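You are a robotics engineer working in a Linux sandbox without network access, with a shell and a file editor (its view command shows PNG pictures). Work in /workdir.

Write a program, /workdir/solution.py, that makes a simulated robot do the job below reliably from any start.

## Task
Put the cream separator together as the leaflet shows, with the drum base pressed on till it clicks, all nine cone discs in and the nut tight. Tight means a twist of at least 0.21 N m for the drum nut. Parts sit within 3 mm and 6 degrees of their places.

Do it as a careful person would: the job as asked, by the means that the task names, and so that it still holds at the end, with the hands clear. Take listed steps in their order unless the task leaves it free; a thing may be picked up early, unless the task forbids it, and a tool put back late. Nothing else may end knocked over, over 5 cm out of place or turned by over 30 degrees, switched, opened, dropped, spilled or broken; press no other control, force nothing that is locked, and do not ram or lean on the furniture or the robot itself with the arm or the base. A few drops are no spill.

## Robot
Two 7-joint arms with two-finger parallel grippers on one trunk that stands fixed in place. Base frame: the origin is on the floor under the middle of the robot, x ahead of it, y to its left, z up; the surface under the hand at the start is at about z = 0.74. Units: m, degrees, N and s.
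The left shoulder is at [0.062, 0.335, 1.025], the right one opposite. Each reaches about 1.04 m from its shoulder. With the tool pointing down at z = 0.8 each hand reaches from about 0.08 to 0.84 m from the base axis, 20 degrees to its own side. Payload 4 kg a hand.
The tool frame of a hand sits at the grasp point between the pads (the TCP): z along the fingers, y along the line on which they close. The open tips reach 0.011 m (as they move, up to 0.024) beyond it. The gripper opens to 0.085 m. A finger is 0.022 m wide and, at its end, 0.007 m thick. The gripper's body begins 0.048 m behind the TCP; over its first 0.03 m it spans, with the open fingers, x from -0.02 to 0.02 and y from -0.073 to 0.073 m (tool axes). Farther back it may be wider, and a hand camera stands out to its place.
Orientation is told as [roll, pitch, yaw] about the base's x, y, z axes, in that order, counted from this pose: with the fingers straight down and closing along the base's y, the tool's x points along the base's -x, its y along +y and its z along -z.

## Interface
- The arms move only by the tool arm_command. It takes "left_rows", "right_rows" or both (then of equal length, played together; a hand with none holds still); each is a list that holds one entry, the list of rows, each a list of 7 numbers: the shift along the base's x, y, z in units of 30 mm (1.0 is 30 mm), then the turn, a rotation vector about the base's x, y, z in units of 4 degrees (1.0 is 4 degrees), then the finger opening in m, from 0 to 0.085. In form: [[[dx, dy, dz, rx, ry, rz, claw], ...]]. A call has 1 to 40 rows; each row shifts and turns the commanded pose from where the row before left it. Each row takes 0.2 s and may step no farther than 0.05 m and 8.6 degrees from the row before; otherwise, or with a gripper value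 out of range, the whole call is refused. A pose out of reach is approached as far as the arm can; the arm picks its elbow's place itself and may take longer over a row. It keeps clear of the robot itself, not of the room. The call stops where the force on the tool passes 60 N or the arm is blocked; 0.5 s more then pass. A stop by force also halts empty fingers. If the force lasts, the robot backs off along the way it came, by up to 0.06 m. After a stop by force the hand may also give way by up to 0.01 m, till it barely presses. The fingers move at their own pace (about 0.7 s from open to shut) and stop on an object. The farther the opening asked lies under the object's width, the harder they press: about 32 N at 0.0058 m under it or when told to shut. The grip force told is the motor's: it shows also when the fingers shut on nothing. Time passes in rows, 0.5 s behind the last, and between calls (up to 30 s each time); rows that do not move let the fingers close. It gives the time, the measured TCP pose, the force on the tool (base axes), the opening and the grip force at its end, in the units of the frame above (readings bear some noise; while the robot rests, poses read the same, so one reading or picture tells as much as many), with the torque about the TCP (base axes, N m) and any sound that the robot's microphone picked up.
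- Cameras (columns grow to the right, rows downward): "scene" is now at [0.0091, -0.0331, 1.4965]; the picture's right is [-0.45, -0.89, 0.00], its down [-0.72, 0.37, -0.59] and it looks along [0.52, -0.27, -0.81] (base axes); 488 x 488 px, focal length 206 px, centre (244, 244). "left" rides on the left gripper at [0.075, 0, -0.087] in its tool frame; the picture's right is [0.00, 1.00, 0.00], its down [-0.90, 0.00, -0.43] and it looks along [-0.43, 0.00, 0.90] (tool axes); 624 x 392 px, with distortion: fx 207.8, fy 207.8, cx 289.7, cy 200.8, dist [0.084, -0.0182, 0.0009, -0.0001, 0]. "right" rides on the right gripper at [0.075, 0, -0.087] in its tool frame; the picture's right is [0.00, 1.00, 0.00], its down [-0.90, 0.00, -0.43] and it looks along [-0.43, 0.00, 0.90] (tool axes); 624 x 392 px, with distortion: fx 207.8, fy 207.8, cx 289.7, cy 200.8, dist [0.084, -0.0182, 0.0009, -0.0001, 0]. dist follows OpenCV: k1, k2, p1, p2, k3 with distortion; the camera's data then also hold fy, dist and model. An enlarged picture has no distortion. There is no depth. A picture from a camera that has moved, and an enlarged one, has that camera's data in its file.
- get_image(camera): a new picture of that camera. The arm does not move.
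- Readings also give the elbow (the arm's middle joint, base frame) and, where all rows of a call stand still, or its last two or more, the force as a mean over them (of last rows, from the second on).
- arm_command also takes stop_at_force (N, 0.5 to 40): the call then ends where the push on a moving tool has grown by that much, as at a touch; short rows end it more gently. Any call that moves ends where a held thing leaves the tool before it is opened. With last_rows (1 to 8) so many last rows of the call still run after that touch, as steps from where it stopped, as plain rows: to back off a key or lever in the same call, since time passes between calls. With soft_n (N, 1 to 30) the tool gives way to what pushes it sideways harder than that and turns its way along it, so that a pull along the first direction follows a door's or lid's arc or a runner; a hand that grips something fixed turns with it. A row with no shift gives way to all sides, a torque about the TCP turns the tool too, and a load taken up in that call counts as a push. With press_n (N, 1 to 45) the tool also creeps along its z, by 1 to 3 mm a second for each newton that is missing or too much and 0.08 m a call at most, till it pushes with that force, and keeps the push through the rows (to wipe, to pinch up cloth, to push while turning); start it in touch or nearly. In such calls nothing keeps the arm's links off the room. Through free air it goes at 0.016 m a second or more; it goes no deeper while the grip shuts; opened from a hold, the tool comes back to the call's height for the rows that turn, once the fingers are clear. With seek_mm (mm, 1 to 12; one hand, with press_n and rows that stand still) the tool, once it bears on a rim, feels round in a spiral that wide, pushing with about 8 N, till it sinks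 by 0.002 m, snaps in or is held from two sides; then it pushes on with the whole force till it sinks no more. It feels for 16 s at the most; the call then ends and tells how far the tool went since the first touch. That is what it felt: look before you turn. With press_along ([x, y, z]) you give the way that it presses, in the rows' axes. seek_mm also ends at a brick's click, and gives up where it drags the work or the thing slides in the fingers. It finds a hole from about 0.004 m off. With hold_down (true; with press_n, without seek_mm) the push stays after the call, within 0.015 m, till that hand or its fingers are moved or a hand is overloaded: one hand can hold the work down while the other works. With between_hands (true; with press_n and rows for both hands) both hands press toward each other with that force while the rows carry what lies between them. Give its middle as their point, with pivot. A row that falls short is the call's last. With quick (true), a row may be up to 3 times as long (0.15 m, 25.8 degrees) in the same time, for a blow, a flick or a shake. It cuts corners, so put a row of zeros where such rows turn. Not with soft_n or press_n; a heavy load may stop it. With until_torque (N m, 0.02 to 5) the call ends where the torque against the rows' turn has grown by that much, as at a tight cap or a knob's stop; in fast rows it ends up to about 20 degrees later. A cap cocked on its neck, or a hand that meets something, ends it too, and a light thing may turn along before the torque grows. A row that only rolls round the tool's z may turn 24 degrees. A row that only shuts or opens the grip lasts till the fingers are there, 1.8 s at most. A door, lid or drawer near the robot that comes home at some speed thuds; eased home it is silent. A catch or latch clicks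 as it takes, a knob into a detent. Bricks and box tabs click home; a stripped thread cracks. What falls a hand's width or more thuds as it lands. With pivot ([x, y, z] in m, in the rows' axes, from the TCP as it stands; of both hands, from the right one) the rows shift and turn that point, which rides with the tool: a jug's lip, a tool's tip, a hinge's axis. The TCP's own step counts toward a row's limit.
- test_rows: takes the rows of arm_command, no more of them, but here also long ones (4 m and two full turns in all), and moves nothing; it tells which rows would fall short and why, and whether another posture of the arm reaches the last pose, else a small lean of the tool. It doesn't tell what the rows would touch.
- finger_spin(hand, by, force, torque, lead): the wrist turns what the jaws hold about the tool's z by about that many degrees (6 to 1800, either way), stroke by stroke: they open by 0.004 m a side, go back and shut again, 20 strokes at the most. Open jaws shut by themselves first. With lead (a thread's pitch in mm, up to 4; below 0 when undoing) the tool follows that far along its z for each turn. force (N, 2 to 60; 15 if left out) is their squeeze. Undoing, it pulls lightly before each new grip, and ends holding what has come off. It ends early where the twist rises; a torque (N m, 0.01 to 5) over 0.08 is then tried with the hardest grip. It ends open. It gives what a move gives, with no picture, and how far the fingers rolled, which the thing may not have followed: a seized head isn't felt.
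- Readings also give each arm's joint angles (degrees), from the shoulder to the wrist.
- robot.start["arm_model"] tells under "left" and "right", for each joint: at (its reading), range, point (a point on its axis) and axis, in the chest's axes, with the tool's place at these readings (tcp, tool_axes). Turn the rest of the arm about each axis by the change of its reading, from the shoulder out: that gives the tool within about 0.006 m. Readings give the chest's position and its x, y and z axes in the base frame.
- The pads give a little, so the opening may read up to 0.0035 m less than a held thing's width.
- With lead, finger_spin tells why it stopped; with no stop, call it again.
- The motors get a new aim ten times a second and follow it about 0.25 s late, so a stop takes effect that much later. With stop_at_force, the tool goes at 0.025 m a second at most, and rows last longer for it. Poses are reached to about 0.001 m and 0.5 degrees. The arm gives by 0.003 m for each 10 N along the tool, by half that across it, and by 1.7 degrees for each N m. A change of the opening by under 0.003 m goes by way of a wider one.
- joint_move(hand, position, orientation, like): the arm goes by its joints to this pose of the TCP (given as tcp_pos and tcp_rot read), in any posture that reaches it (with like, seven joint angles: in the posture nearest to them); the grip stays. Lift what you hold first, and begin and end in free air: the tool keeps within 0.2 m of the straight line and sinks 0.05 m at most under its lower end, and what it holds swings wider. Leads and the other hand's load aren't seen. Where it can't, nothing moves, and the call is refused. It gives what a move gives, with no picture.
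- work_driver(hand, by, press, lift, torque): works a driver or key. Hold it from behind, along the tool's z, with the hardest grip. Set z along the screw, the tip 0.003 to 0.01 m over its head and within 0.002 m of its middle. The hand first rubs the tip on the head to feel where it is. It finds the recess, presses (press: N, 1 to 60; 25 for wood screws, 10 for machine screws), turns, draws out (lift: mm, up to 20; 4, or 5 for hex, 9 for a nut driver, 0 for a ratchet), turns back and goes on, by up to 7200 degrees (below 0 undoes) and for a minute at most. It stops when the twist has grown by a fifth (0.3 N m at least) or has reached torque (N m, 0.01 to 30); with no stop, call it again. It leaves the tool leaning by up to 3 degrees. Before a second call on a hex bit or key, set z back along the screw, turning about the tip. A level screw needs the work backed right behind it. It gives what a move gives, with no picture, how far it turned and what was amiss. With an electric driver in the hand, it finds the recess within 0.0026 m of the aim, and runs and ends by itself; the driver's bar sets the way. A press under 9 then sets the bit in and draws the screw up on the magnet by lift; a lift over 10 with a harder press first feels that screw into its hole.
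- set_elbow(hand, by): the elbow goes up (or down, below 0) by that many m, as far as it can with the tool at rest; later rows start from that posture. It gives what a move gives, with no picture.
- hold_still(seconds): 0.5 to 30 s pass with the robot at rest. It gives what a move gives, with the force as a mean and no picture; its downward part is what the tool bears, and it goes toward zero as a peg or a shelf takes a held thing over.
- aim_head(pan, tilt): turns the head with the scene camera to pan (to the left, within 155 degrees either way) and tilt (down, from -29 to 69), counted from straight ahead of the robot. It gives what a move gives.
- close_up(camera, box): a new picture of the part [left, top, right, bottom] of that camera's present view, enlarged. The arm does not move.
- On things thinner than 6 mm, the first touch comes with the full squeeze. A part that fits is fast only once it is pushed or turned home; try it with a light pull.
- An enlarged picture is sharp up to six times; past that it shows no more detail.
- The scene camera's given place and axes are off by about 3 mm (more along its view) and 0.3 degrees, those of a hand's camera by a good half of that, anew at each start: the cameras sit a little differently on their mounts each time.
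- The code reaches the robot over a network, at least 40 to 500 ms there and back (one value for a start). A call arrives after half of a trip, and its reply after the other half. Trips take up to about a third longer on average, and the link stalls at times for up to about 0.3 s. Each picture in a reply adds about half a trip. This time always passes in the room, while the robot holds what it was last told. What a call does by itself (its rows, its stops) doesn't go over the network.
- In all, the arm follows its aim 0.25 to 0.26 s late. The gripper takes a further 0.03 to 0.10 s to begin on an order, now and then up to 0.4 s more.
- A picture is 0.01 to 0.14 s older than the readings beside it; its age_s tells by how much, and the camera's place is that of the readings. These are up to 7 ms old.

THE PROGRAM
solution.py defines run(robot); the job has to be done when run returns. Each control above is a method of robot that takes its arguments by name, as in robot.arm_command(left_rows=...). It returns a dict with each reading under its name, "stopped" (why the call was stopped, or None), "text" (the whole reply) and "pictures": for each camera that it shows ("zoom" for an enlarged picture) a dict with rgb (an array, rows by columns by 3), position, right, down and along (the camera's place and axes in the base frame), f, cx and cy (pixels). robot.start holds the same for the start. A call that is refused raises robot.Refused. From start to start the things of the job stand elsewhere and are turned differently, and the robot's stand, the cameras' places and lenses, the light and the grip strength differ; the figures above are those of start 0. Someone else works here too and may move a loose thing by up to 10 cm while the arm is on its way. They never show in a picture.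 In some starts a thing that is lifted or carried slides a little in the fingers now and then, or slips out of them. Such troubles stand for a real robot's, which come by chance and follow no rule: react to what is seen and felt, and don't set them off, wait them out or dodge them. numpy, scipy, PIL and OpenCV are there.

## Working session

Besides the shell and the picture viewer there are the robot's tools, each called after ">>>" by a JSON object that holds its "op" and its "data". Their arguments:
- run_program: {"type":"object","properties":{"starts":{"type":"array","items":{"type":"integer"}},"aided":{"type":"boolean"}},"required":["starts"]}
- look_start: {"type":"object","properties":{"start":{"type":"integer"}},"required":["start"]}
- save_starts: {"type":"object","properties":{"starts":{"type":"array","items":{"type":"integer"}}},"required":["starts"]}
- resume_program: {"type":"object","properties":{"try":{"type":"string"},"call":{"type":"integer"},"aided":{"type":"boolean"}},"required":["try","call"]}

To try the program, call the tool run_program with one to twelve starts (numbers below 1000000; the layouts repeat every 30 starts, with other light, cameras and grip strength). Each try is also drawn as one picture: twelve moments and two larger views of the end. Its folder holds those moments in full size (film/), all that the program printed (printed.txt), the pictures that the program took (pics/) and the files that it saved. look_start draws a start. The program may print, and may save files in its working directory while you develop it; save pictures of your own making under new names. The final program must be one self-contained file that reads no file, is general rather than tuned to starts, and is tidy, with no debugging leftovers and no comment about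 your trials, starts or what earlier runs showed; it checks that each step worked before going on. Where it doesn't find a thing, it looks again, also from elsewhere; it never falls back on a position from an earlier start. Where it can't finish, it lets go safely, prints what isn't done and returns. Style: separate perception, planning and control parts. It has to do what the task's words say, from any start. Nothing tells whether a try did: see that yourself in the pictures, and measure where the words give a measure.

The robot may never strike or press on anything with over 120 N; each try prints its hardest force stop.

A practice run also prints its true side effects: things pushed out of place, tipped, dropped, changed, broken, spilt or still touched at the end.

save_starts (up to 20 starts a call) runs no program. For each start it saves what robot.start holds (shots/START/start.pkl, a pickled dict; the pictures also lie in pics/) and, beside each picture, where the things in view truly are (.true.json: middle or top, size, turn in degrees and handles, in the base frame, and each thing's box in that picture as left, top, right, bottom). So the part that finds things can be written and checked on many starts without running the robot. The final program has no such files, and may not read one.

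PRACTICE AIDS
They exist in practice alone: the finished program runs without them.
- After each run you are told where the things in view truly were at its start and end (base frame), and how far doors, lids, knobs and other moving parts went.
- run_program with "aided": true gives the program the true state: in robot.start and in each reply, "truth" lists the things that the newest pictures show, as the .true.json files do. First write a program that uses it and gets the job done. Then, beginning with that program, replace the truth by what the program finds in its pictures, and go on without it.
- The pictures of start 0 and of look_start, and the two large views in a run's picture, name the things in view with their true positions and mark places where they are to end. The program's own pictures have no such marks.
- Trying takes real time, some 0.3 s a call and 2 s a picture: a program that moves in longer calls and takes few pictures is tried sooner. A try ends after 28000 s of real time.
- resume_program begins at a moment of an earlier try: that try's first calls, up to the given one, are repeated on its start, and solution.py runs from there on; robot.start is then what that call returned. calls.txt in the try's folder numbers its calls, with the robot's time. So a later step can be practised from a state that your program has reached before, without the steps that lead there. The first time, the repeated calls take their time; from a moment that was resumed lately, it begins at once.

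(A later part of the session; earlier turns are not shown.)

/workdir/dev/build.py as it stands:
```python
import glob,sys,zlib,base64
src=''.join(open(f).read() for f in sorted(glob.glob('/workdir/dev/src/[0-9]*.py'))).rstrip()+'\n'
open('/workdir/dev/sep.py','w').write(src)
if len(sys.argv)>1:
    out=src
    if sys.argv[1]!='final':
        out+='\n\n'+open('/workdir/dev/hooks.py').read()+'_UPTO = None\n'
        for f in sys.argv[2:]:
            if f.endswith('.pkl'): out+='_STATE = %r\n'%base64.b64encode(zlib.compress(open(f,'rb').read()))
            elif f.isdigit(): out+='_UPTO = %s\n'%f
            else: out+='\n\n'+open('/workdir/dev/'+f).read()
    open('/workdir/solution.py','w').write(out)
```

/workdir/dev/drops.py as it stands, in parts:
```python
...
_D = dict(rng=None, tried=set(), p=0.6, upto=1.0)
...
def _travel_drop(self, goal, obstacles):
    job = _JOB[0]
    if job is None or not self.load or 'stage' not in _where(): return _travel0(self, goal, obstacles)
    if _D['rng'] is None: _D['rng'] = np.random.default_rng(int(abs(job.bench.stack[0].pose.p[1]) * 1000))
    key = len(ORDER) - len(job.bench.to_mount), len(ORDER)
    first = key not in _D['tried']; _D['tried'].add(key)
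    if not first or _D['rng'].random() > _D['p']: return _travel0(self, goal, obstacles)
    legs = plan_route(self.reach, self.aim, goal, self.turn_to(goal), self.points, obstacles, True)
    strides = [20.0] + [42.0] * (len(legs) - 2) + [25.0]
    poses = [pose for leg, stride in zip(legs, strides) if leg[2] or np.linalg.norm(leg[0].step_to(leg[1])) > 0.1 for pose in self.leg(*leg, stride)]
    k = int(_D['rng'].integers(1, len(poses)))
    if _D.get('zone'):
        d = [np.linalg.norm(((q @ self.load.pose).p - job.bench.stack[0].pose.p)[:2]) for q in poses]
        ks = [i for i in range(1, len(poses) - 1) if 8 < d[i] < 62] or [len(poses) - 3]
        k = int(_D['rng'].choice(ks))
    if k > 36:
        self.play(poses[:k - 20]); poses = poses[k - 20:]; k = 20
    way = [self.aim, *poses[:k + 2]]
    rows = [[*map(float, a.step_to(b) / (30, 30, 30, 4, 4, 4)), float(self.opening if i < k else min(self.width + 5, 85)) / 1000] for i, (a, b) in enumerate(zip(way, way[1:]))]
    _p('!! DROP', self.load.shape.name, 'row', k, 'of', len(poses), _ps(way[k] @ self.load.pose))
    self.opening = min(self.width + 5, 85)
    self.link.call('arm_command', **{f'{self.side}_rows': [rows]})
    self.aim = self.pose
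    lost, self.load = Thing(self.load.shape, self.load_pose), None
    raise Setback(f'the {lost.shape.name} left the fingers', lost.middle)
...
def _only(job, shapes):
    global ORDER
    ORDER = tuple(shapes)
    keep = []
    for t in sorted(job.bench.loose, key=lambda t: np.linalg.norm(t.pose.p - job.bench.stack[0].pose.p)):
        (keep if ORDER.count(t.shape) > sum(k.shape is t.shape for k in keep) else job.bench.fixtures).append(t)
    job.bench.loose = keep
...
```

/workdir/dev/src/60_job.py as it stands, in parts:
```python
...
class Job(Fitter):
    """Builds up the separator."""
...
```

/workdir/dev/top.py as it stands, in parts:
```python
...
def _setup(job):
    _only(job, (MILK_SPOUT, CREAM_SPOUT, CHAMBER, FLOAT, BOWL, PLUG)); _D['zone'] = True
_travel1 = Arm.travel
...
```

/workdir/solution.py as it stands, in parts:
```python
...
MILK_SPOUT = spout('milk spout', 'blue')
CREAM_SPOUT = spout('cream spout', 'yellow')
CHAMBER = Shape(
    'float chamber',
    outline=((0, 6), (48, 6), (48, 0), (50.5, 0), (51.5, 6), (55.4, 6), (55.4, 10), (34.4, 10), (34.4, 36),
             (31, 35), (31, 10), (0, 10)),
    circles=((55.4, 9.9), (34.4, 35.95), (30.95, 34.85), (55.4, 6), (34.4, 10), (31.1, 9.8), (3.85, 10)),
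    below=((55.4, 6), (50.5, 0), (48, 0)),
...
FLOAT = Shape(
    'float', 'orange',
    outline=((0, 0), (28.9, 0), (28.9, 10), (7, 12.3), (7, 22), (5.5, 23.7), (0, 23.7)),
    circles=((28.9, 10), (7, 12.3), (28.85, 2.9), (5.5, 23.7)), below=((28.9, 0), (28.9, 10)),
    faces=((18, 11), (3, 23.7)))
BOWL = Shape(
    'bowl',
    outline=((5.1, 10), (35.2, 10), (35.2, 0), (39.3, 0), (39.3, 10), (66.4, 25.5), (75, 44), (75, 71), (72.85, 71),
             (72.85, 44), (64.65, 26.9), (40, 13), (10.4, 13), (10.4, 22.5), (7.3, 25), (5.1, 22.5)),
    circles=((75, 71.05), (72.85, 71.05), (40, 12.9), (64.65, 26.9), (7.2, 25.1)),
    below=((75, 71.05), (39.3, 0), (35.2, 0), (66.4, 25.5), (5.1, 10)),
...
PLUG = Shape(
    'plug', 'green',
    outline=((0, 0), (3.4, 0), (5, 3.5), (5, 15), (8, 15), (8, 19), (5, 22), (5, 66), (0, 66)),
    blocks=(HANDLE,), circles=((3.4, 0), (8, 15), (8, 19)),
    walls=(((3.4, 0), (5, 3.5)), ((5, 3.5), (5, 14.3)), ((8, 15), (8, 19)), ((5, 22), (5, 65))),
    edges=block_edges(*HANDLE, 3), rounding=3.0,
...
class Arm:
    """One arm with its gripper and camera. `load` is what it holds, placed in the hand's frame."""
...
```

```bash
cd /workdir/dev; cat src/60_job.py
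```

```text
# ======================================================================================================
# The job
# ======================================================================================================

SURVEY = (('left', 500, 230), ('right', 520, -45), ('right', 530, -330), ('right', 515, -645))
SURVEY_HEIGHT = 1160.0
WIDE_BOX = (100, 0, 480, 236)
NUT_PITCH, NUT_TORQUE = 1.5, 0.33
MOST_MISSES = 2  # after which a part is put down and taken anew
SEATED = (2.2, 1.8, 3.0, 4.0)  # the most misfit of a part that sits right


def padded(thing, margin):
    """Points that enclose the thing with a margin."""
    points = thing.skin()
    return points + margin * unit(points - thing.middle)


def misfit(shape, pose, goal):
    """How far a part's pose is off the nearest of the goal's: across, over it, in tilt and in heading."""
    wanted = goal.poses[np.argmin(angle_between(goal.poses.R[..., 0], pose.R[:, 0]))]
    shift = pose @ shape.ball[0] - wanted @ shape.ball[0]
    turn = angle_between(wanted.R[:, 0], pose.R[:, 0]) if shape in HEADINGS else 0.0
    return np.array([np.hypot(*shift[:2]), abs(shift[2]), angle_between(wanted.axis, pose.axis), turn])


class Worker:
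    """Gets about with one arm at a time, while the other waits aside, and keeps track of the bench."""

    def __init__(self, robot):
        self.link = Link(robot)
        self.arms = {side: Arm(self.link, side) for side in ('right', 'left')}
        self.arm = self.arms['left']
        self.bench = Bench()
        self.random = np.random.default_rng(0)
        self.lost_at = None  # where the next part has to be looked for
        self.searched_from = []  # the poses of the hand from which that has been done

    def persist(self, step, tries=12):
        """Runs the step till it works, getting clear after each setback."""
        for tries_left in range(tries)[::-1]:
            try:
                return step()
            except TROUBLES as setback:
                print(f'Setback: {setback}.')
                self.note(setback)
                if not tries_left:
                    raise
                try:
                    self.get_clear()
                except TROUBLES as further:
                    self.note(further)

    def note(self, setback):
        if getattr(setback, 'lost_at', None) is not None:
            self.lost_at = setback.lost_at

    # ---- getting about

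    def other(self, arm):
        return next(other for other in self.arms.values() if other is not arm)

    def get_clear(self):
        for arm in self.arms.values():
            if not arm.load and arm.width < WIDE_OPEN - 4 and (arm is self.arm or arm.swung):
                arm.set_fingers(arm.width + 4)
        self.use(next((arm for arm in self.arms.values() if arm.load), self.arm))
        self.arm.swing_back()
        self.rise()

    def back_out(self):
        """Draws the hand, and its load, out from under what overhangs them."""
        arm = self.arm
        aside = way_out(arm.pose @ arm.points, arm.pose.p, self.bench)
        if aside.any():
            arm.glide(arm.aim.shifted(30 * UP), stride=15.0)
            arm.glide(arm.aim.shifted(aside), stride=15.0)

    def rise(self):
        """Lifts the hand, and its load, straight up out of whatever stands round it."""
        arm = self.arm
        self.back_out()
        near = [thing for thing in self.bench.loose + self.bench.stack
                if np.linalg.norm((thing.middle - arm.pose.p)[:2]) < thing.radius + 60]
        height = max(top_of(near + [self.bench.table]), TABLE_HEIGHT + 45) + 20 - (arm.pose @ arm.points)[:, 2].min()
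        if height > 0:
            arm.glide(arm.aim.shifted(height * UP), stride=15.0)

    def obstacles(self, arm):
        return self.bench.obstacles() + self.other(arm).body

    def travel(self, goal):
        self.arm.travel(goal, self.obstacles(self.arm))

    def park(self, arm):
        aside = yawed(130 * arm.sign, (370, 660 * arm.sign, 1150))
        if np.linalg.norm(arm.pose.p - aside.p) > 30:
            arm.swing_back()
            arm.travel(aside, self.obstacles(arm))

    def use(self, arm):
        """Makes this the working arm."""
        self.park(self.other(arm))
        self.arm = arm

    # ---- looking

    def go_to_see(self, point, sight, earlier=()):
        """Brings a hand to where the sight from its camera ends at the point."""
        for arm in (self.arm, self.other(self.arm))[:1 if self.arm.load else 2]:
            points = hand_points(arm.width if arm.load else WIDE_OPEN, arm.load)
            hand = plan_view(arm.reach, arm.mount.p, point, sight, points, self.bench, arm.pose, earlier)
            if hand:
                self.use(arm)
                if not arm.load:
                    arm.opening = WIDE_OPEN
                self.travel(hand)
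                return hand
        raise Setback('there is no place to look from')

    def views_round(self, points, distance, sights=(TO_LEFT, AHEAD, TO_RIGHT), hands=None):
        """Views of the points, each from another side than the last poses of the hand, which they are added to."""
        hands = [] if hands is None else hands
        for sight in sights:
            hands.append(self.go_to_see(points.mean(0), sight * distance, hands[-5:]))
            yield self.arm.look(points)

    def survey(self):
        """Wide views of the whole table, from a little elsewhere each time."""
        shift = self.random.uniform((-70, -20, -25), (0, 20, 25)) * bool(self.bench.mats)
        views = []
        for side, x, y in SURVEY:
            self.use(self.arms[side])
            self.arm.opening = WIDE_OPEN
            self.travel(yawed(90 * self.arm.sign + shift[2], (x + shift[0], y + shift[1], SURVEY_HEIGHT)))
            views.append(self.arm.view(WIDE_BOX))
        return views

    def take_stock(self, views, sightings=(), doubted=()):
        """Notes what these wide views show of the things that are not yet known."""
        bench = self.bench
        missing = Counter(bench.to_mount) - Counter(thing.shape for thing in bench.loose)
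        wanted, sightings = [*missing.elements()] + [HOUSING, SOCKET] * (not bench.stack), [*sightings]
        for view, shape in product(views, dict.fromkeys(wanted)):
            level = TABLE_HEIGHT + RAISED.get(shape, 4.0)
            sightings += search(view, shape, level, 14 if shape in (DISC, NUT) else 5, bench.hiders)
        for thing in pick_out(sightings, wanted, [*bench.stack[:1], *bench.loose, *doubted]):
            if thing.shape in ORDER:
                bench.add_loose(thing)
            else:
                (bench.stack if thing.shape is HOUSING else bench.fixtures).append(thing)

    def look_for(self, shape, views, centre, radius):
        """Searches view after view for a part that may lie in any way round the centre. Returns it, or None."""
        bench, doubted = self.bench, []
        for view in views:
            bench.loose = [thing for thing in bench.loose if still_there(view, thing, bench.hiders)]
            known, spots = list(bench.loose), bench.spots(centre, radius, 3.0)
            spots = spots[view.sees(spots + 10 * UP, bench.hiders[len(bench.stack):])]
            for thing in known + bench.stack[:1] + doubted:
                spots = spots[np.linalg.norm((spots - thing.middle)[:, :2], axis=1) > 0.5 * thing.radius]
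            self.take_stock([view], search_tumbled(view, shape, spots, bench.hiders + known), doubted)
            for sighted in [thing for thing in bench.waiting(shape) if thing not in known]:
                close = list(self.views_round(padded(sighted, 30), 160 + 1.5 * sighted.radius, (TO_LEFT, TO_RIGHT)))
                bench.loose.remove(sighted)
                spots = bench.spots(sighted.middle, 20.0, 2.0)
                part = make_out(close, shape, spots, bench.hiders + bench.loose, [sighted.pose])
                if part:
                    bench.add_loose(part)
                    return part
                doubted.append(sighted)
        return None

    def look_among(self, shape, place):
        """Searches for a part that may have come to lie on or in other things round a place. Returns it, or None."""
        bench = self.bench
        views = list(self.views_round(place + round_points(125, 35, 12), 300, hands=self.searched_from))
        part = make_out(views, shape, bench.spots_among(place, 100.0, 4.5), bench.hiders + bench.loose)
        if part:
            bench.add_loose(part)
        return part

    def locate_leaflet(self):
        wide = self.link.wide_picture('scene')
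        self.link.call('aim_head', pan=-13, tilt=40)
        middle, half = np.array([wide['cx'], wide['cy']]), 0.55 * wide['f']
        picture = self.link.close_up('scene', [*(middle - half), *(middle + half)])
        leaflet = find_leaflet(View(picture, Camera(wide)))
        if leaflet is None:
            raise Setback('the leaflet is not to be seen')
        self.bench.fixtures = [leaflet]

    def calibrate(self, thing, level):
        """Looks from three sides at a thing on a known level, which gives its place and the camera's."""
        arm, views = self.arm, list(self.views_round(padded(thing, 14), 160 + thing.radius))
        guess = Thing(thing.shape, Pose((*thing.pose.p[:2], level)))
        thing.pose = fit(views, guess, Slack(5, 0.01, 0.01), tries=120).pose
        if arm is not self.arm or not calibrate(views, thing, arm.camera):
            raise Setback(f'the views of the {thing.shape.name} do not agree')
        return views

    def read_label(self, views=()):
        """Turns the stack to where its label shows, in these views or in new ones. Returns whether it does."""
        housing = self.bench.stack[0]

        def from_the_sides():
            for turn in (0, 35, -35, 120, -120):
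                with suppress(Setback):
                    self.go_to_see(housing.pose.spun(turn) @ (150, 0, 30), 240 * AHEAD)
                    yield self.arm.look(padded(housing, 14))

        pose = next(filter(None, (find_label(view, self.bench.stack) for view in chain(views, from_the_sides()))), None)
        if pose:
            self.bench.move_stack(housing, pose)
        return bool(pose)

    def get_ready(self):
        bench = self.bench
        bench.stack, bench.loose = [], []
        views = self.survey()
        self.locate_leaflet()
        bench.mats = find_mats(views)
        self.take_stock(views)
        discs = [part for part in bench.loose if part.shape is DISC and part.pose.p[2] > TABLE_HEIGHT + 16]
        if not (bench.stack and discs):
            raise Setback('the separator base or the discs are not to be seen')
        self.read_label(self.calibrate(bench.stack[0], TABLE_HEIGHT))
        self.use(self.arms['left'])
        self.calibrate(min(discs, key=lambda disc: np.linalg.norm(disc.pose.p - self.arm.reach.shoulder)),
                       TABLE_HEIGHT + RAISED[DISC])

    def follow_stack(self, views, member, slack=Slack(1.0, 0.3, 0.1, 0.3)):
        """Moves the stack to where the views show this member of it, if they do. Returns the fit."""
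        found = fit(views, member, slack, [thing for thing in self.bench.stack if thing is not member])
        if found.good:
            self.bench.move_stack(member, found.pose)
        return found

    def sight_stack(self, view):
        """Moves the stack to where the view shows one of its wide rims. Returns whether it shows one."""
        bench = self.bench
        for member in (thing for thing in bench.stack[::-1] if thing.radius > 55):
            before, level = member.pose, member.pose.p[2]
            for guess in round_guesses(view, member.shape, Sheet.under(view, level), level, 3):
                found = fit([view], Thing(member.shape, Pose(guess.p, before.R)), Slack(4, 0.5, 0.1, 0.1))
                if found.good and found.match > 0.65:
                    bench.move_stack(member, Pose(found.pose.p, before.R))
                    return True
        return False

    def relocate_stack(self):
        """Finds the separator again, and sees which parts are still on it."""
        bench, housing = self.bench, self.bench.stack[0]
        wide_views = self.views_round(housing.middle + round_points(190, 0, 12), 430, (AHEAD, TO_LEFT, TO_RIGHT))
        if not any(self.sight_stack(view) for view in wide_views):
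            raise Setback('the separator is not to be seen')
        views = list(self.views_round(np.concatenate([padded(thing, 14) for thing in bench.stack]), 290))
        self.follow_stack(views, housing, Slack(1.5, 0.3, 0.1, 0.3))
        self.read_label(views)
        while bench.stack[1:] and not self.follow_stack(views, bench.stack[-1]).good:
            self.lost_at = bench.stack.pop().middle


class Fitter(Worker):
    """Takes parts and sets them down."""

    def __init__(self, robot):
        super().__init__(robot)
        self.origin = None  # the pose in which the load was found
        self.misses = 0  # how often the load has failed to go in

    # ---- finding a part

    def known(self, shape):
        """The part of this shape to go for: one that lies on the stack, else the nearest of the least tried."""
        def rank(part):
            distance = np.linalg.norm(part.pose.p - self.bench.stack[0].pose.p)
            return not self.bench.over_stack(part.middle), part.attempts, distance

        return min(self.bench.waiting(shape), key=rank, default=None)

    def find(self, shape):
        part = None
        if self.lost_at is not None:
            place, self.lost_at = np.r_[self.lost_at[:2], TABLE_HEIGHT], None
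            around = place + round_points(180, 0, 12)
            views = self.views_round(around, 380, (AHEAD, TO_LEFT, TO_RIGHT), self.searched_from)
            part = self.look_for(shape, views, place, 170.0) or self.look_among(shape, place)
        part = (part or self.known(shape)
                or self.look_for(shape, self.survey(), np.array([500.0, -200.0]), np.array([350.0, 750.0])))
        if part is None:
            raise Setback(f'the {shape.name} is not to be seen', self.bench.stack[0].middle)
        part.attempts += 1
        self.searched_from.clear()
        return part

    def measure(self, part):
        """Measures a loose part from where the hand is."""
        view = self.arm.look(padded(part, 16))
        found = fit([view], part, Slack(4, 4, 3), self.bench.standing(part, *self.bench.fixtures), tries=100)
        self.bench.loose.remove(part)
        place, part.pose = part.middle, found.pose
        if not (found.good and own_colour([view], part) > 0.4 and faces_so([view], part, if_hidden=True)):
            raise Setback(f'the {part.shape.name} is not where it was', place)
        self.bench.add_loose(part)

    # ---- taking it

    def choose_grip(self, part, goal, to_pass_on=False):
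        best = None
        for arm in (self.arm, self.other(self.arm)):
            extra = 0.0 if arm is self.arm else 1.0
            if to_pass_on:
                plan = plan_rescue(arm.reach, self.other(arm).reach, part, goal, self.bench, arm.pose)
< truncated lines 315-454 >
...ose @ grip.hand).raised(HOVER))
        part = Thing(giver.load.shape, giver.load_pose)
        found = fit([taker.look(padded(part, 16))], part, Slack(3, 3, 4), giver.body[:2], tries=200)
        if not found.good:
            raise Setback(f'the {part.shape.name} is not to be seen in the other hand')
        part.pose = found.pose
        self.grasp(taker, part, grip, (part.pose @ grip.hand).axis)
        giver.let_go(giver.width + 10)
        self.use(taker)
        taker.swing_back()

    # ---- setting it down

    def hand_for(self, pose, height=0.0):
        return pose.shifted(height * UP) @ self.arm.load.pose.inverse

    def choose_pose(self, goal):
        arm = self.arm
        for option in [goal] + [goal.any_way_round] * goal.turnable:
            plan = plan_setting(arm.reach, option, arm.load, arm.width + 8, self.bench, arm.pose)
            if plan:
                return option.poses[plan[1]]
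        raise Setback(f'the {arm.load.shape.name} cannot be brought there')

    def measure_load(self, also=()):
        """Measures the load in the fingers. Returns the view, which holds these things too, or None."""
        arm = self.arm
        held = Thing(arm.load.shape, arm.load_pose)
        view = arm.look(np.concatenate([padded(thing, 8) for thing in (held, *also)]))
        grasp = arm.pose.raised(4 - tip_reach(arm.width)).p
        found = None
        for slack in (Slack(1, 1.5, 2, 2), Slack(4, 5, 9, 6)):
            other = fit([view], held, slack, self.bench.stack, grasp, 120)
            found = other if found is None or other.match > found.match + 0.05 else found
            if found.match > 0.85:
                break
        if not found.good:
            return None
        arm.load.pose = arm.pose.inverse @ found.pose
        view.hiders.append(Thing(held.shape, found.pose))
        return view

    def release_height(self, pose):
        height = lowest_release(self.hand_for(pose), (self.arm.width, self.loosened()), self.bench)
        if height is None:
            raise Setback(f'the hand has no room to let go of the {self.arm.load.shape.name}')
        return height

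    def loosened(self):
        """The opening at which the load is let go, so that the fingers come off it."""
        shape = self.arm.load.shape
        return 43.0 if shape is PLUG else self.arm.width + (4 if shape is RING else 9)

    def lower(self, pose, goal, height):
        """Lowers the load to this height over the pose, giving way where it rubs. Returns whether it got there.

        At no height it has to be felt to bear on something.
        """
        arm = self.arm
        if not arm.feel(self.hand_for(pose, max(goal.entry + 4, height)), 4.0, stride=5.0):
            arm.settle(self.hand_for(pose, max(goal.entry + 4, height)), within=0.7)
        doubt = 4.5 if arm.load.shape is PLUG else 1.5  # of the load's height
        for force in (4.0, 6.0, 8.0):
            over = arm.load_pose.p[2] - pose.p[2] - height
            if not arm.feel(arm.aim.shifted(-(over + 9 * (height == 0)) * UP), force, stride=2.5):
                return height > 0
            if arm.load_pose.p[2] - pose.p[2] < height + doubt:
                return True
        return False

    def release(self):
        """Opens the fingers and draws them out. Returns the part where it was let go."""
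        arm = self.arm
        part = Thing(arm.load.shape, arm.load_pose)
        arm.let_go(self.loosened())
        self.bench.loose.append(part)
        self.lost_at = part.middle if self.bench.over_stack(part.middle) else None
        self.rise()
        return part

    def put_down(self, goal):
        self.travel(self.hand_for(self.choose_pose(goal), goal.staging))
        self.measure_load()
        pose = self.choose_pose(goal)
        self.arm.glide(self.hand_for(pose, goal.staging), stride=8.0)
        self.lower(pose, goal, self.release_height(pose))
        return self.release()

    def put_back(self):
        """Puts the load where it was taken from or, if it lay amiss there, on a free place."""
        arm, bench, part = self.arm, self.bench, Thing(self.arm.load.shape, self.origin)
        amiss = clearance(part.skin(), bench.stack) < 5 or angle_between(at_rest(part)[2], part.pose.R[2]) > 10
        elsewhere = (pose for attitude in (at_rest(part), part.pose.R)
                     for pose in free_places(part, attitude, bench, arm.pose.p))
        for pose in chain([] if amiss else [part.pose], elsewhere, [part.pose]):
            goal = resting_place(part.shape, pose, bench)
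            if plan_setting(arm.reach, goal, arm.load, self.loosened(), bench, arm.pose):
                return self.put_down(goal)
        raise Setback(f'there is no place for the {part.shape.name}')


class Job(Fitter):
    """Builds up the separator."""

    def __init__(self, robot):
        super().__init__(robot)
        self.fastened = False  # whether the part in work has clicked or got tight

    # ---- bringing a part into its seat

    def stage(self, goal):
        """Carries the load over its seat and measures both. Returns the pose that the load is to take.

        Where the load hides the seat, the hand goes aside for a look only once it has missed.
        """
        arm, guide = self.arm, goal.base
        self.travel(self.hand_for(self.choose_pose(goal), goal.staging))
        view = self.measure_load([guide])
        found = view and self.follow_stack([view], guide)
        if view and not found.good and (found.seen > 0.15 or self.misses > 1):
            self.go_to_see(guide.middle, (190 + guide.radius) * BESIDE)
            view = arm.look(padded(guide, 14))
            view.hiders.append(Thing(arm.load.shape, arm.load_pose))
            if not self.follow_stack([view], guide).good:
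                self.put_back()
                self.relocate_stack()
                raise Setback('the separator was not as it had been')
            self.travel(self.hand_for(self.choose_pose(goal), goal.staging))
            view = self.measure_load()
        if view is None:
            raise Setback(f'the {arm.load.shape.name} does not sit in the fingers as it should')
        pose = self.choose_pose(goal)
        arm.glide(self.hand_for(pose, goal.staging), stride=8.0)
        return pose

    def insert(self, goal):
        """Takes the load into its seat or, where the hand has no room for that, as near as it can, and lets go."""
        arm, shape = self.arm, self.arm.load.shape
        pose = self.stage(goal)
        height = 11.0 if shape is NUT else self.release_height(pose)
        self.link.sounds.clear()
        self.fastened = False
        if not self.lower(pose, goal, height) and not (shape is DRUM and arm.load_pose.p[2] < pose.p[2] + 8):
            raise Setback(f'the {shape.name} does not go in')
        if shape is NUT:
            arm.feel(arm.aim.shifted(-4 * UP), 4.0, stride=2.0)
            return self.screw_down(goal)
        if shape is DRUM:
            self.press_home()
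        elif shape is not PLUG and self.measure_load():
            if shape is RING:
                arm.settle(self.hand_for(pose, height))
            if (misfit(shape, arm.load_pose.shifted(-height * UP), goal) > (2.5, 5.0, 4.0, 4.0)).any():
                raise Setback(f'the {shape.name} has shifted in the fingers')
        return self.release()

    def turn_in_seat(self, goal):
        """Turns the load, which stands in its seat, to its heading, and lets go."""
        arm, start = self.arm, self.arm.load_pose
        turn = arm.turn_to(self.hand_for(self.choose_pose(goal)))
        pivot = start @ (0, 0, start.inverse @ arm.pose.p @ UP)
        angles = np.linspace(0, turn, int(abs(turn) / 4) + 2)
        arm.go([arm.aim.stepped(np.r_[0, 0, 0, angle * UP], pivot) for angle in (*angles[1:], turn)])
        arm.feel(arm.aim.shifted(-6 * UP), 3.0, stride=1.5)
        self.release()

    def press_home(self):
        for force in (0.0, 12.0, 18.0):
            if force:
                self.arm.press(force)
            if any('snap' in sound or 'click' in sound for sound in self.link.sounds):
                self.fastened = True
                return
        raise Setback('the drum base does not click')

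    def screw_down(self, goal):
        """Turns the nut down till the twist rises. Returns it as it then stands."""
        arm = self.arm
        nut, grip_height = Thing(NUT, arm.load_pose), arm.load.pose.p[2]
        self.bench.loose.append(nut)
        self.lost_at = nut.middle
        for _ in range(5):
            self.fastened = arm.spin(1200, NUT_TORQUE, NUT_PITCH)
            nut.pose = fit([arm.look(padded(nut, 14))], nut, Slack(0.7, 4, 1.5), self.bench.stack, tries=100).pose
            if self.fastened:
                break
            arm.glide(arm.aim.shifted((nut.pose.p[2] - grip_height - arm.pose.p[2]) * UP), stride=4.0)
        self.rise()
        return nut

    def unscrew(self):
        """Backs the nut in the fingers off its thread."""
        arm, nut, width = self.arm, self.arm.load, self.arm.width
        for _ in range(5):
            arm.spin(-1200, 2 * NUT_TORQUE, NUT_PITCH)
            if arm.width < width + 5:
                arm.set_fingers(width - 8)
                arm.load = nut
                return
        raise Setback('the drum nut does not come off', arm.pose.p)

    def nudge(self, part, goal):
        """Coaxes a part that hangs over its seat, where the fingers cannot take it, down into it."""
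        drag = self.touch(part, lambda reach: plan_nudge(reach, part, goal.poses[0]))
        self.arm.press(3.0, drag)
        self.rise()

    # ---- checking it

    def locate_on_stack(self, shape, goal):
        """The part as it lies in or near its seat, looked at from more sides where it does not seem right."""
        arm, seat = self.arm, Thing(shape, goal.poses[0])
        arm.set_fingers(WIDE_OPEN)
        near = np.linalg.norm(arm.pose.p - seat.middle) < 170
        views, best = [], None
        for view in chain([arm.look(padded(seat, 12))] if near else [],
                          self.views_round(padded(seat, 22), 170 + seat.radius, (AHEAD, TO_LEFT, TO_RIGHT))):
            views.append(view)
            best = fit(views, seat, Slack(1.2, 2.5, 2.5), self.bench.stack, tries=120)
            part = Thing(shape, best.pose)
            if best.good and (misfit(shape, part.pose, goal) < SEATED).all() and faces_so(views, part, if_hidden=False):
                return part
        for height in (0, 10, 25, goal.entry):
            guess = Thing(shape, seat.pose.shifted(height * UP))
            other = fit(views, guess, Slack(4, 7, 9, 8), self.bench.stack, tries=200)
            best = other if other.match > best.match else best
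        best = fit(views, with_heading(views, Thing(shape, best.pose)), Slack(1, 1, 1), self.bench.stack)
        sunk = (best.pose @ shape.ball[0] - seat.middle)[2] < -2
        if best.match > 0.7 and best.good and not sunk:
            return Thing(shape, best.pose)
        around = np.concatenate([padded(thing, 40) for thing in (seat, self.bench.stack[0])])
        views += self.views_round(around[around[:, 2] > seat.middle[2] - 40], 250)
        spots = self.bench.spots_among(seat.pose.p, 63.0, 3.5)
        return make_out(views, shape, spots, self.bench.stack, [best.pose] * (not sunk))

    def confirm(self, shape, goal):
        """Adds the part to the stack if it sits right. Where it lies amiss on the stack, it counts as loose."""
        bench = self.bench
        part = self.locate_on_stack(shape, goal)
        bench.loose = [thing for thing in bench.loose if not bench.over_stack(thing.middle)]
        self.lost_at = None if part else goal.base.middle
        if part and shape is DISC and bench.to_mount.count(DISC) > 1 + len(bench.waiting(DISC)):
            lower = part.pose.shifted(-DISC_PITCH * UP)
            if (misfit(shape, lower, goal) < (2.2, 1.2, 2.0, 1.0)).all():  # a missing disc was nested in this one
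                bench.stack.append(Thing(shape, lower.upright()))
                goal = seat_for(shape, bench)
        if part and (misfit(shape, part.pose, goal) < SEATED).all() and (self.fastened or shape not in (DRUM, NUT)):
            bench.stack.append(Thing(shape, part.pose.upright()))
            self.fastened = False
            return True
        if part:
            bench.loose.append(part)
        return False

    def pick_up(self, part, goal):
        """Gets the part free and into a hand. A lying plug may have to be stood in its seat first, any way round."""
        if part.shape is PLUG and part.pose.tilt > 30 and not self.choose_grip(part, goal):
            self.fetch(part, goal.any_way_round)
            part, self.lost_at = self.insert(goal.any_way_round), None
        self.fetch(part, goal)
        if part.shape is NUT and (misfit(NUT, self.origin, goal)[:2] < (4, 14)).all():
            self.unscrew()

    def mount(self):
        """Puts the next part on."""
        shape = self.bench.to_mount[0]
        if shape in SPOUTS and not (self.arm.load or self.read_label()):
            self.relocate_stack()
            raise Setback('the label of the separator base is not to be seen')
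        goal = seat_for(shape, self.bench)
        if self.lost_at is not None and self.bench.over_stack(self.lost_at) and self.confirm(shape, goal):
            return
        if self.arm.load and self.misses >= MOST_MISSES:
            self.put_back()
            if self.confirm(shape, goal):
                return
            self.lost_at = None
        part = None if self.arm.load else self.find(shape)
        if part and shape in (RING, DISC) and (misfit(shape, part.pose, goal)[:2] < (20, 18)).all():
            self.nudge(part, goal)
        else:
            if part:
                self.pick_up(part, goal)
            self.misses += 1
            if part and goal.turnable and (misfit(shape, self.origin, goal)[:3] < (4, 6, 6)).all():
                self.turn_in_seat(goal)
            else:
                self.insert(goal)
        if not self.confirm(shape, goal):
            raise Setback(f'the {shape.name} does not sit right')

    def give_up(self):
        """Lets go of any load where that does no harm, and takes the hand away."""
        with suppress(*TROUBLES):
            self.get_clear()
        if self.arm.load:
            with suppress(*TROUBLES):
                self.persist(self.put_back, tries=2)
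        with suppress(*TROUBLES):
            self.park(self.arm)


def run(robot):
    job = Job(robot)
    try:
        job.persist(job.get_ready)
        while job.bench.to_mount:
            job.persist(job.mount)
        job.persist(lambda: job.park(job.arm))
    except TROUBLES:
        job.give_up()
    left = [shape.name for shape in job.bench.to_mount]
    print(f'Not done: {", ".join(left)}.' if left else 'The separator is put together.')
```

```bash
cd /workdir/dev; sed -i "s/if 8 < d\[i\] < 62\]/if _D['zone'][0] < d[i] < _D['zone'][1]]/" drops.py; sed -i "s/_D\['zone'\] = True/_D['zone'] = (8, 62)/" top.py; cat > top2.py <<'E'
Job.insert = _insert0
def _setup(job):
    _only(job, (MILK_SPOUT, CREAM_SPOUT, CHAMBER, FLOAT, BOWL, PLUG)); _D['zone'] = (75, 125)
_travel1 = Arm.travel
def _travel_plug(self, goal, obstacles):
    _D['p'] = 1.0 if self.load and self.load.shape is PLUG else 0.0
    return _travel1(self, goal, obstacles)
Arm.travel = _travel_plug
E
sed -i 's/tries=7/tries=12/' drops.py
python3 build.py dev drops.py top2.py; python3 -c "import ast;ast.parse(open('/workdir/solution.py').read())"; grep -n "DROP\|GAVE" ../runs/028_start168/log.txt ../runs/028_start153/log.txt; sed -n 310,460p src/60_job.py
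```

```text
../runs/028_start168/log.txt:245:!! DROP plug row 20 of 25 (511.3,-334.2,1014.7 t0.0 h78.4)
../runs/028_start168/log.txt:1004: !! GAVE UP plug
../runs/028_start153/log.txt:303:!! DROP plug row 20 of 26 (605.5,-362.7,1014.8 t0.0 h74.4)
../runs/028_start153/log.txt:378: !! GAVE UP plug
        best = None
        for arm in (self.arm, self.other(self.arm)):
            extra = 0.0 if arm is self.arm else 1.0
            if to_pass_on:
                plan = plan_rescue(arm.reach, self.other(arm).reach, part, goal, self.bench, arm.pose)
            else:
                plan = plan_grip(arm.reach, part, goal, self.bench, arm.pose, best[0] - extra if best else np.inf)
            if plan and (best is None or plan[0] + extra < best[0]):
                best = plan[0] + extra, arm, plan[1]
        return best and best[1:]

    def line_up(self, part, goal, to_pass_on=False):
        """Brings a hand over the part and measures it. Returns a grip that will do for the goal, or None."""
        for looks in range(3):
            choice = self.choose_grip(part, goal, to_pass_on)
            if choice is None:
                return None
            arm, grip = choice
            hand = part.pose @ grip.hand
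            over = hand.shifted(HOVER * UP + way_out(hand @ hand_points(grip.opening), hand.p, self.bench))
            if looks and arm is self.arm and np.abs(arm.pose.step_to(over)).max() < 22:
                break
            self.use(arm)
            arm.opening = max(grip.opening, 70.0)
            self.travel(over)
            self.measure(part)
        return grip

    def grasp(self, arm, part, grip, way):
        """Comes in against this way and shuts the fingers on the part."""
        hand = part.pose @ grip.hand
        arm.opening = grip.opening
        arm.glide(hand.shifted((HOVER - 15) * way))
        arm.reach.shunned.append(hand)
        if arm.feel(hand.shifted(4 * grip.grounded * way), 5.0, stride=5.0) and (arm.pose.p - hand.p) @ way > 5:
            raise Setback(f'the hand met something near the {part.shape.name}')
        if grip.grounded:
            arm.settle(hand.shifted(4 * way))
            arm.feel(hand.shifted(-5 * way), 2.5, stride=1.5)
            if part.shape is DISC:
                arm.play([arm.aim.shifted(-4 * way)] * 2)
        arm.set_fingers(grip.width - 8)
        if abs(arm.width - grip.width) > 3:
            arm.set_fingers(grip.opening)
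            raise Setback(f'the fingers missed the {part.shape.name}')
        arm.reach.shunned.clear()
        arm.load, arm.load_width = Thing(part.shape, arm.pose.inverse @ part.pose), arm.width

    def take(self, part, grip):
        self.grasp(self.arm, part, grip, UP)
        self.origin, self.misses = part.pose, 0
        self.bench.loose.remove(part)
        self.back_out()

    def fetch(self, part, goal):
        """Gets the part into a hand that can bring it to the goal."""
        grip = self.line_up(part, goal)
        if grip is None:
            self.go_to_see(part.middle, (150 + part.radius) * AHEAD)
            self.measure(part)
            grip = self.line_up(part, goal)
        if grip:
            self.take(part, grip)
        elif not (self.lay_elsewhere(part, goal) or self.turn_over(part, goal)):
            for arm in self.arms.values():
                arm.reach.shunned.clear()
            if part.pose.tilt > 8 or self.bench.over_stack(part.middle):
                self.shove(part)
            raise Setback(f'no grip would take the {part.shape.name}')

    def lay_elsewhere(self, part, goal):
        """Lays the part where a grip gets it on to the goal, and takes it from there. Returns whether it could."""
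        bench = self.bench.without(part)
        if not any(free_way_in(part, grip, bench) > 1.5 for arm in self.arms.values()
                   for _, grip in ranked(arm.reach, part, grips(part, True), bench, arm.pose)):
            return False
        places = [pose for near in (part.middle, bench.stack[0].middle)
                  for pose in free_places(part, at_rest(part), bench, near)]
        arms = sorted(self.arms.values(), key=lambda arm: np.linalg.norm(goal.poses.p[0] - arm.reach.shoulder))
        for arm, most_cost, pose in product(arms, (3.0, 6.0), places):
            if plan_grip(arm.reach, Thing(part.shape, pose), goal, bench, arm.pose, most_cost):
                rest = resting_place(part.shape, pose, bench)
                grip = self.line_up(part, rest)
                if grip:
                    self.take(part, grip)
                    self.take_anew(self.put_down(rest), goal)
                    return True
        return False

    def take_anew(self, part, goal):
        grip = self.line_up(part, goal)
        if grip is None:
            raise Setback(f'no grip gets the {part.shape.name} to its seat')
        self.take(part, grip)

    def turn_over(self, part, goal):
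        """Takes a fallen part with one hand and passes it to the other. Returns whether it could."""
        places = free_places(part, at_rest(part), self.bench, self.bench.stack[0].middle)
        for onward in [goal] + [resting_place(part.shape, pose, self.bench) for pose in places[:1]]:
            grip = part.shape in PINCHES and self.line_up(part, onward, to_pass_on=True)
            if grip:
                self.take(part, grip)
                self.misses = MOST_MISSES
                self.pass_on(onward)
                self.misses = 0
                if onward is not goal:
                    self.take_anew(self.put_down(onward), goal)
                return True
        return False

    def touch(self, part, planner):
        """Sets shut fingers on the part as the planner says. Returns the way that they are to go on."""
        for arm in (self.arm, self.other(self.arm)):
            plan = planner(arm.reach)
            if plan:
                self.use(arm)
                hand, way = plan
                arm.opening = 0.0
                self.travel(hand.shifted((top_of([part, *self.bench.stack]) + 20 - top_of([part])) * UP))
                arm.feel(hand.shifted(6 * UP), 4.0, stride=5.0)
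                if not arm.feel(hand.shifted(-8 * UP), 2.5, stride=1.5):
                    self.bench.loose.remove(part)
                    raise Setback(f'the fingers did not feel the {part.shape.name}', part.middle)
                return way
        raise Setback(f'the {part.shape.name} is out of reach')

    def shove(self, part):
        """Pushes a part away from what it leans on."""
        way = self.touch(part, lambda reach: plan_shove(reach, part, self.bench))
        self.bench.loose.remove(part)
        self.lost_at = part.middle
        self.arm.feel(self.arm.aim.shifted(way), 8.0, stride=2.0)

    def pass_on(self, goal):
        giver, taker = self.arm, self.other(self.arm)
        self.rise()
        self.measure_load()
        plan = plan_handover(giver.reach, taker.reach, giver.load, giver.width, goal, self.bench)
        if plan is None:
            raise Setback(f'the {giver.load.shape.name} cannot be passed on')
        pose, grip = plan
        taker.opening = max(grip.opening, 70.0)
        giver.swing_to(self.hand_for(pose), self.obstacles(giver))
        taker.swing_to((pose @ grip.hand).raised(WITHDRAWN), self.obstacles(taker))
        taker.glide((pose @ grip.hand).raised(HOVER))
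        part = Thing(giver.load.shape, giver.load_pose)
        found = fit([taker.look(padded(part, 16))], part, Slack(3, 3, 4), giver.body[:2], tries=200)
        if not found.good:
            raise Setback(f'the {part.shape.name} is not to be seen in the other hand')
        part.pose = found.pose
        self.grasp(taker, part, grip, (part.pose @ grip.hand).axis)
```

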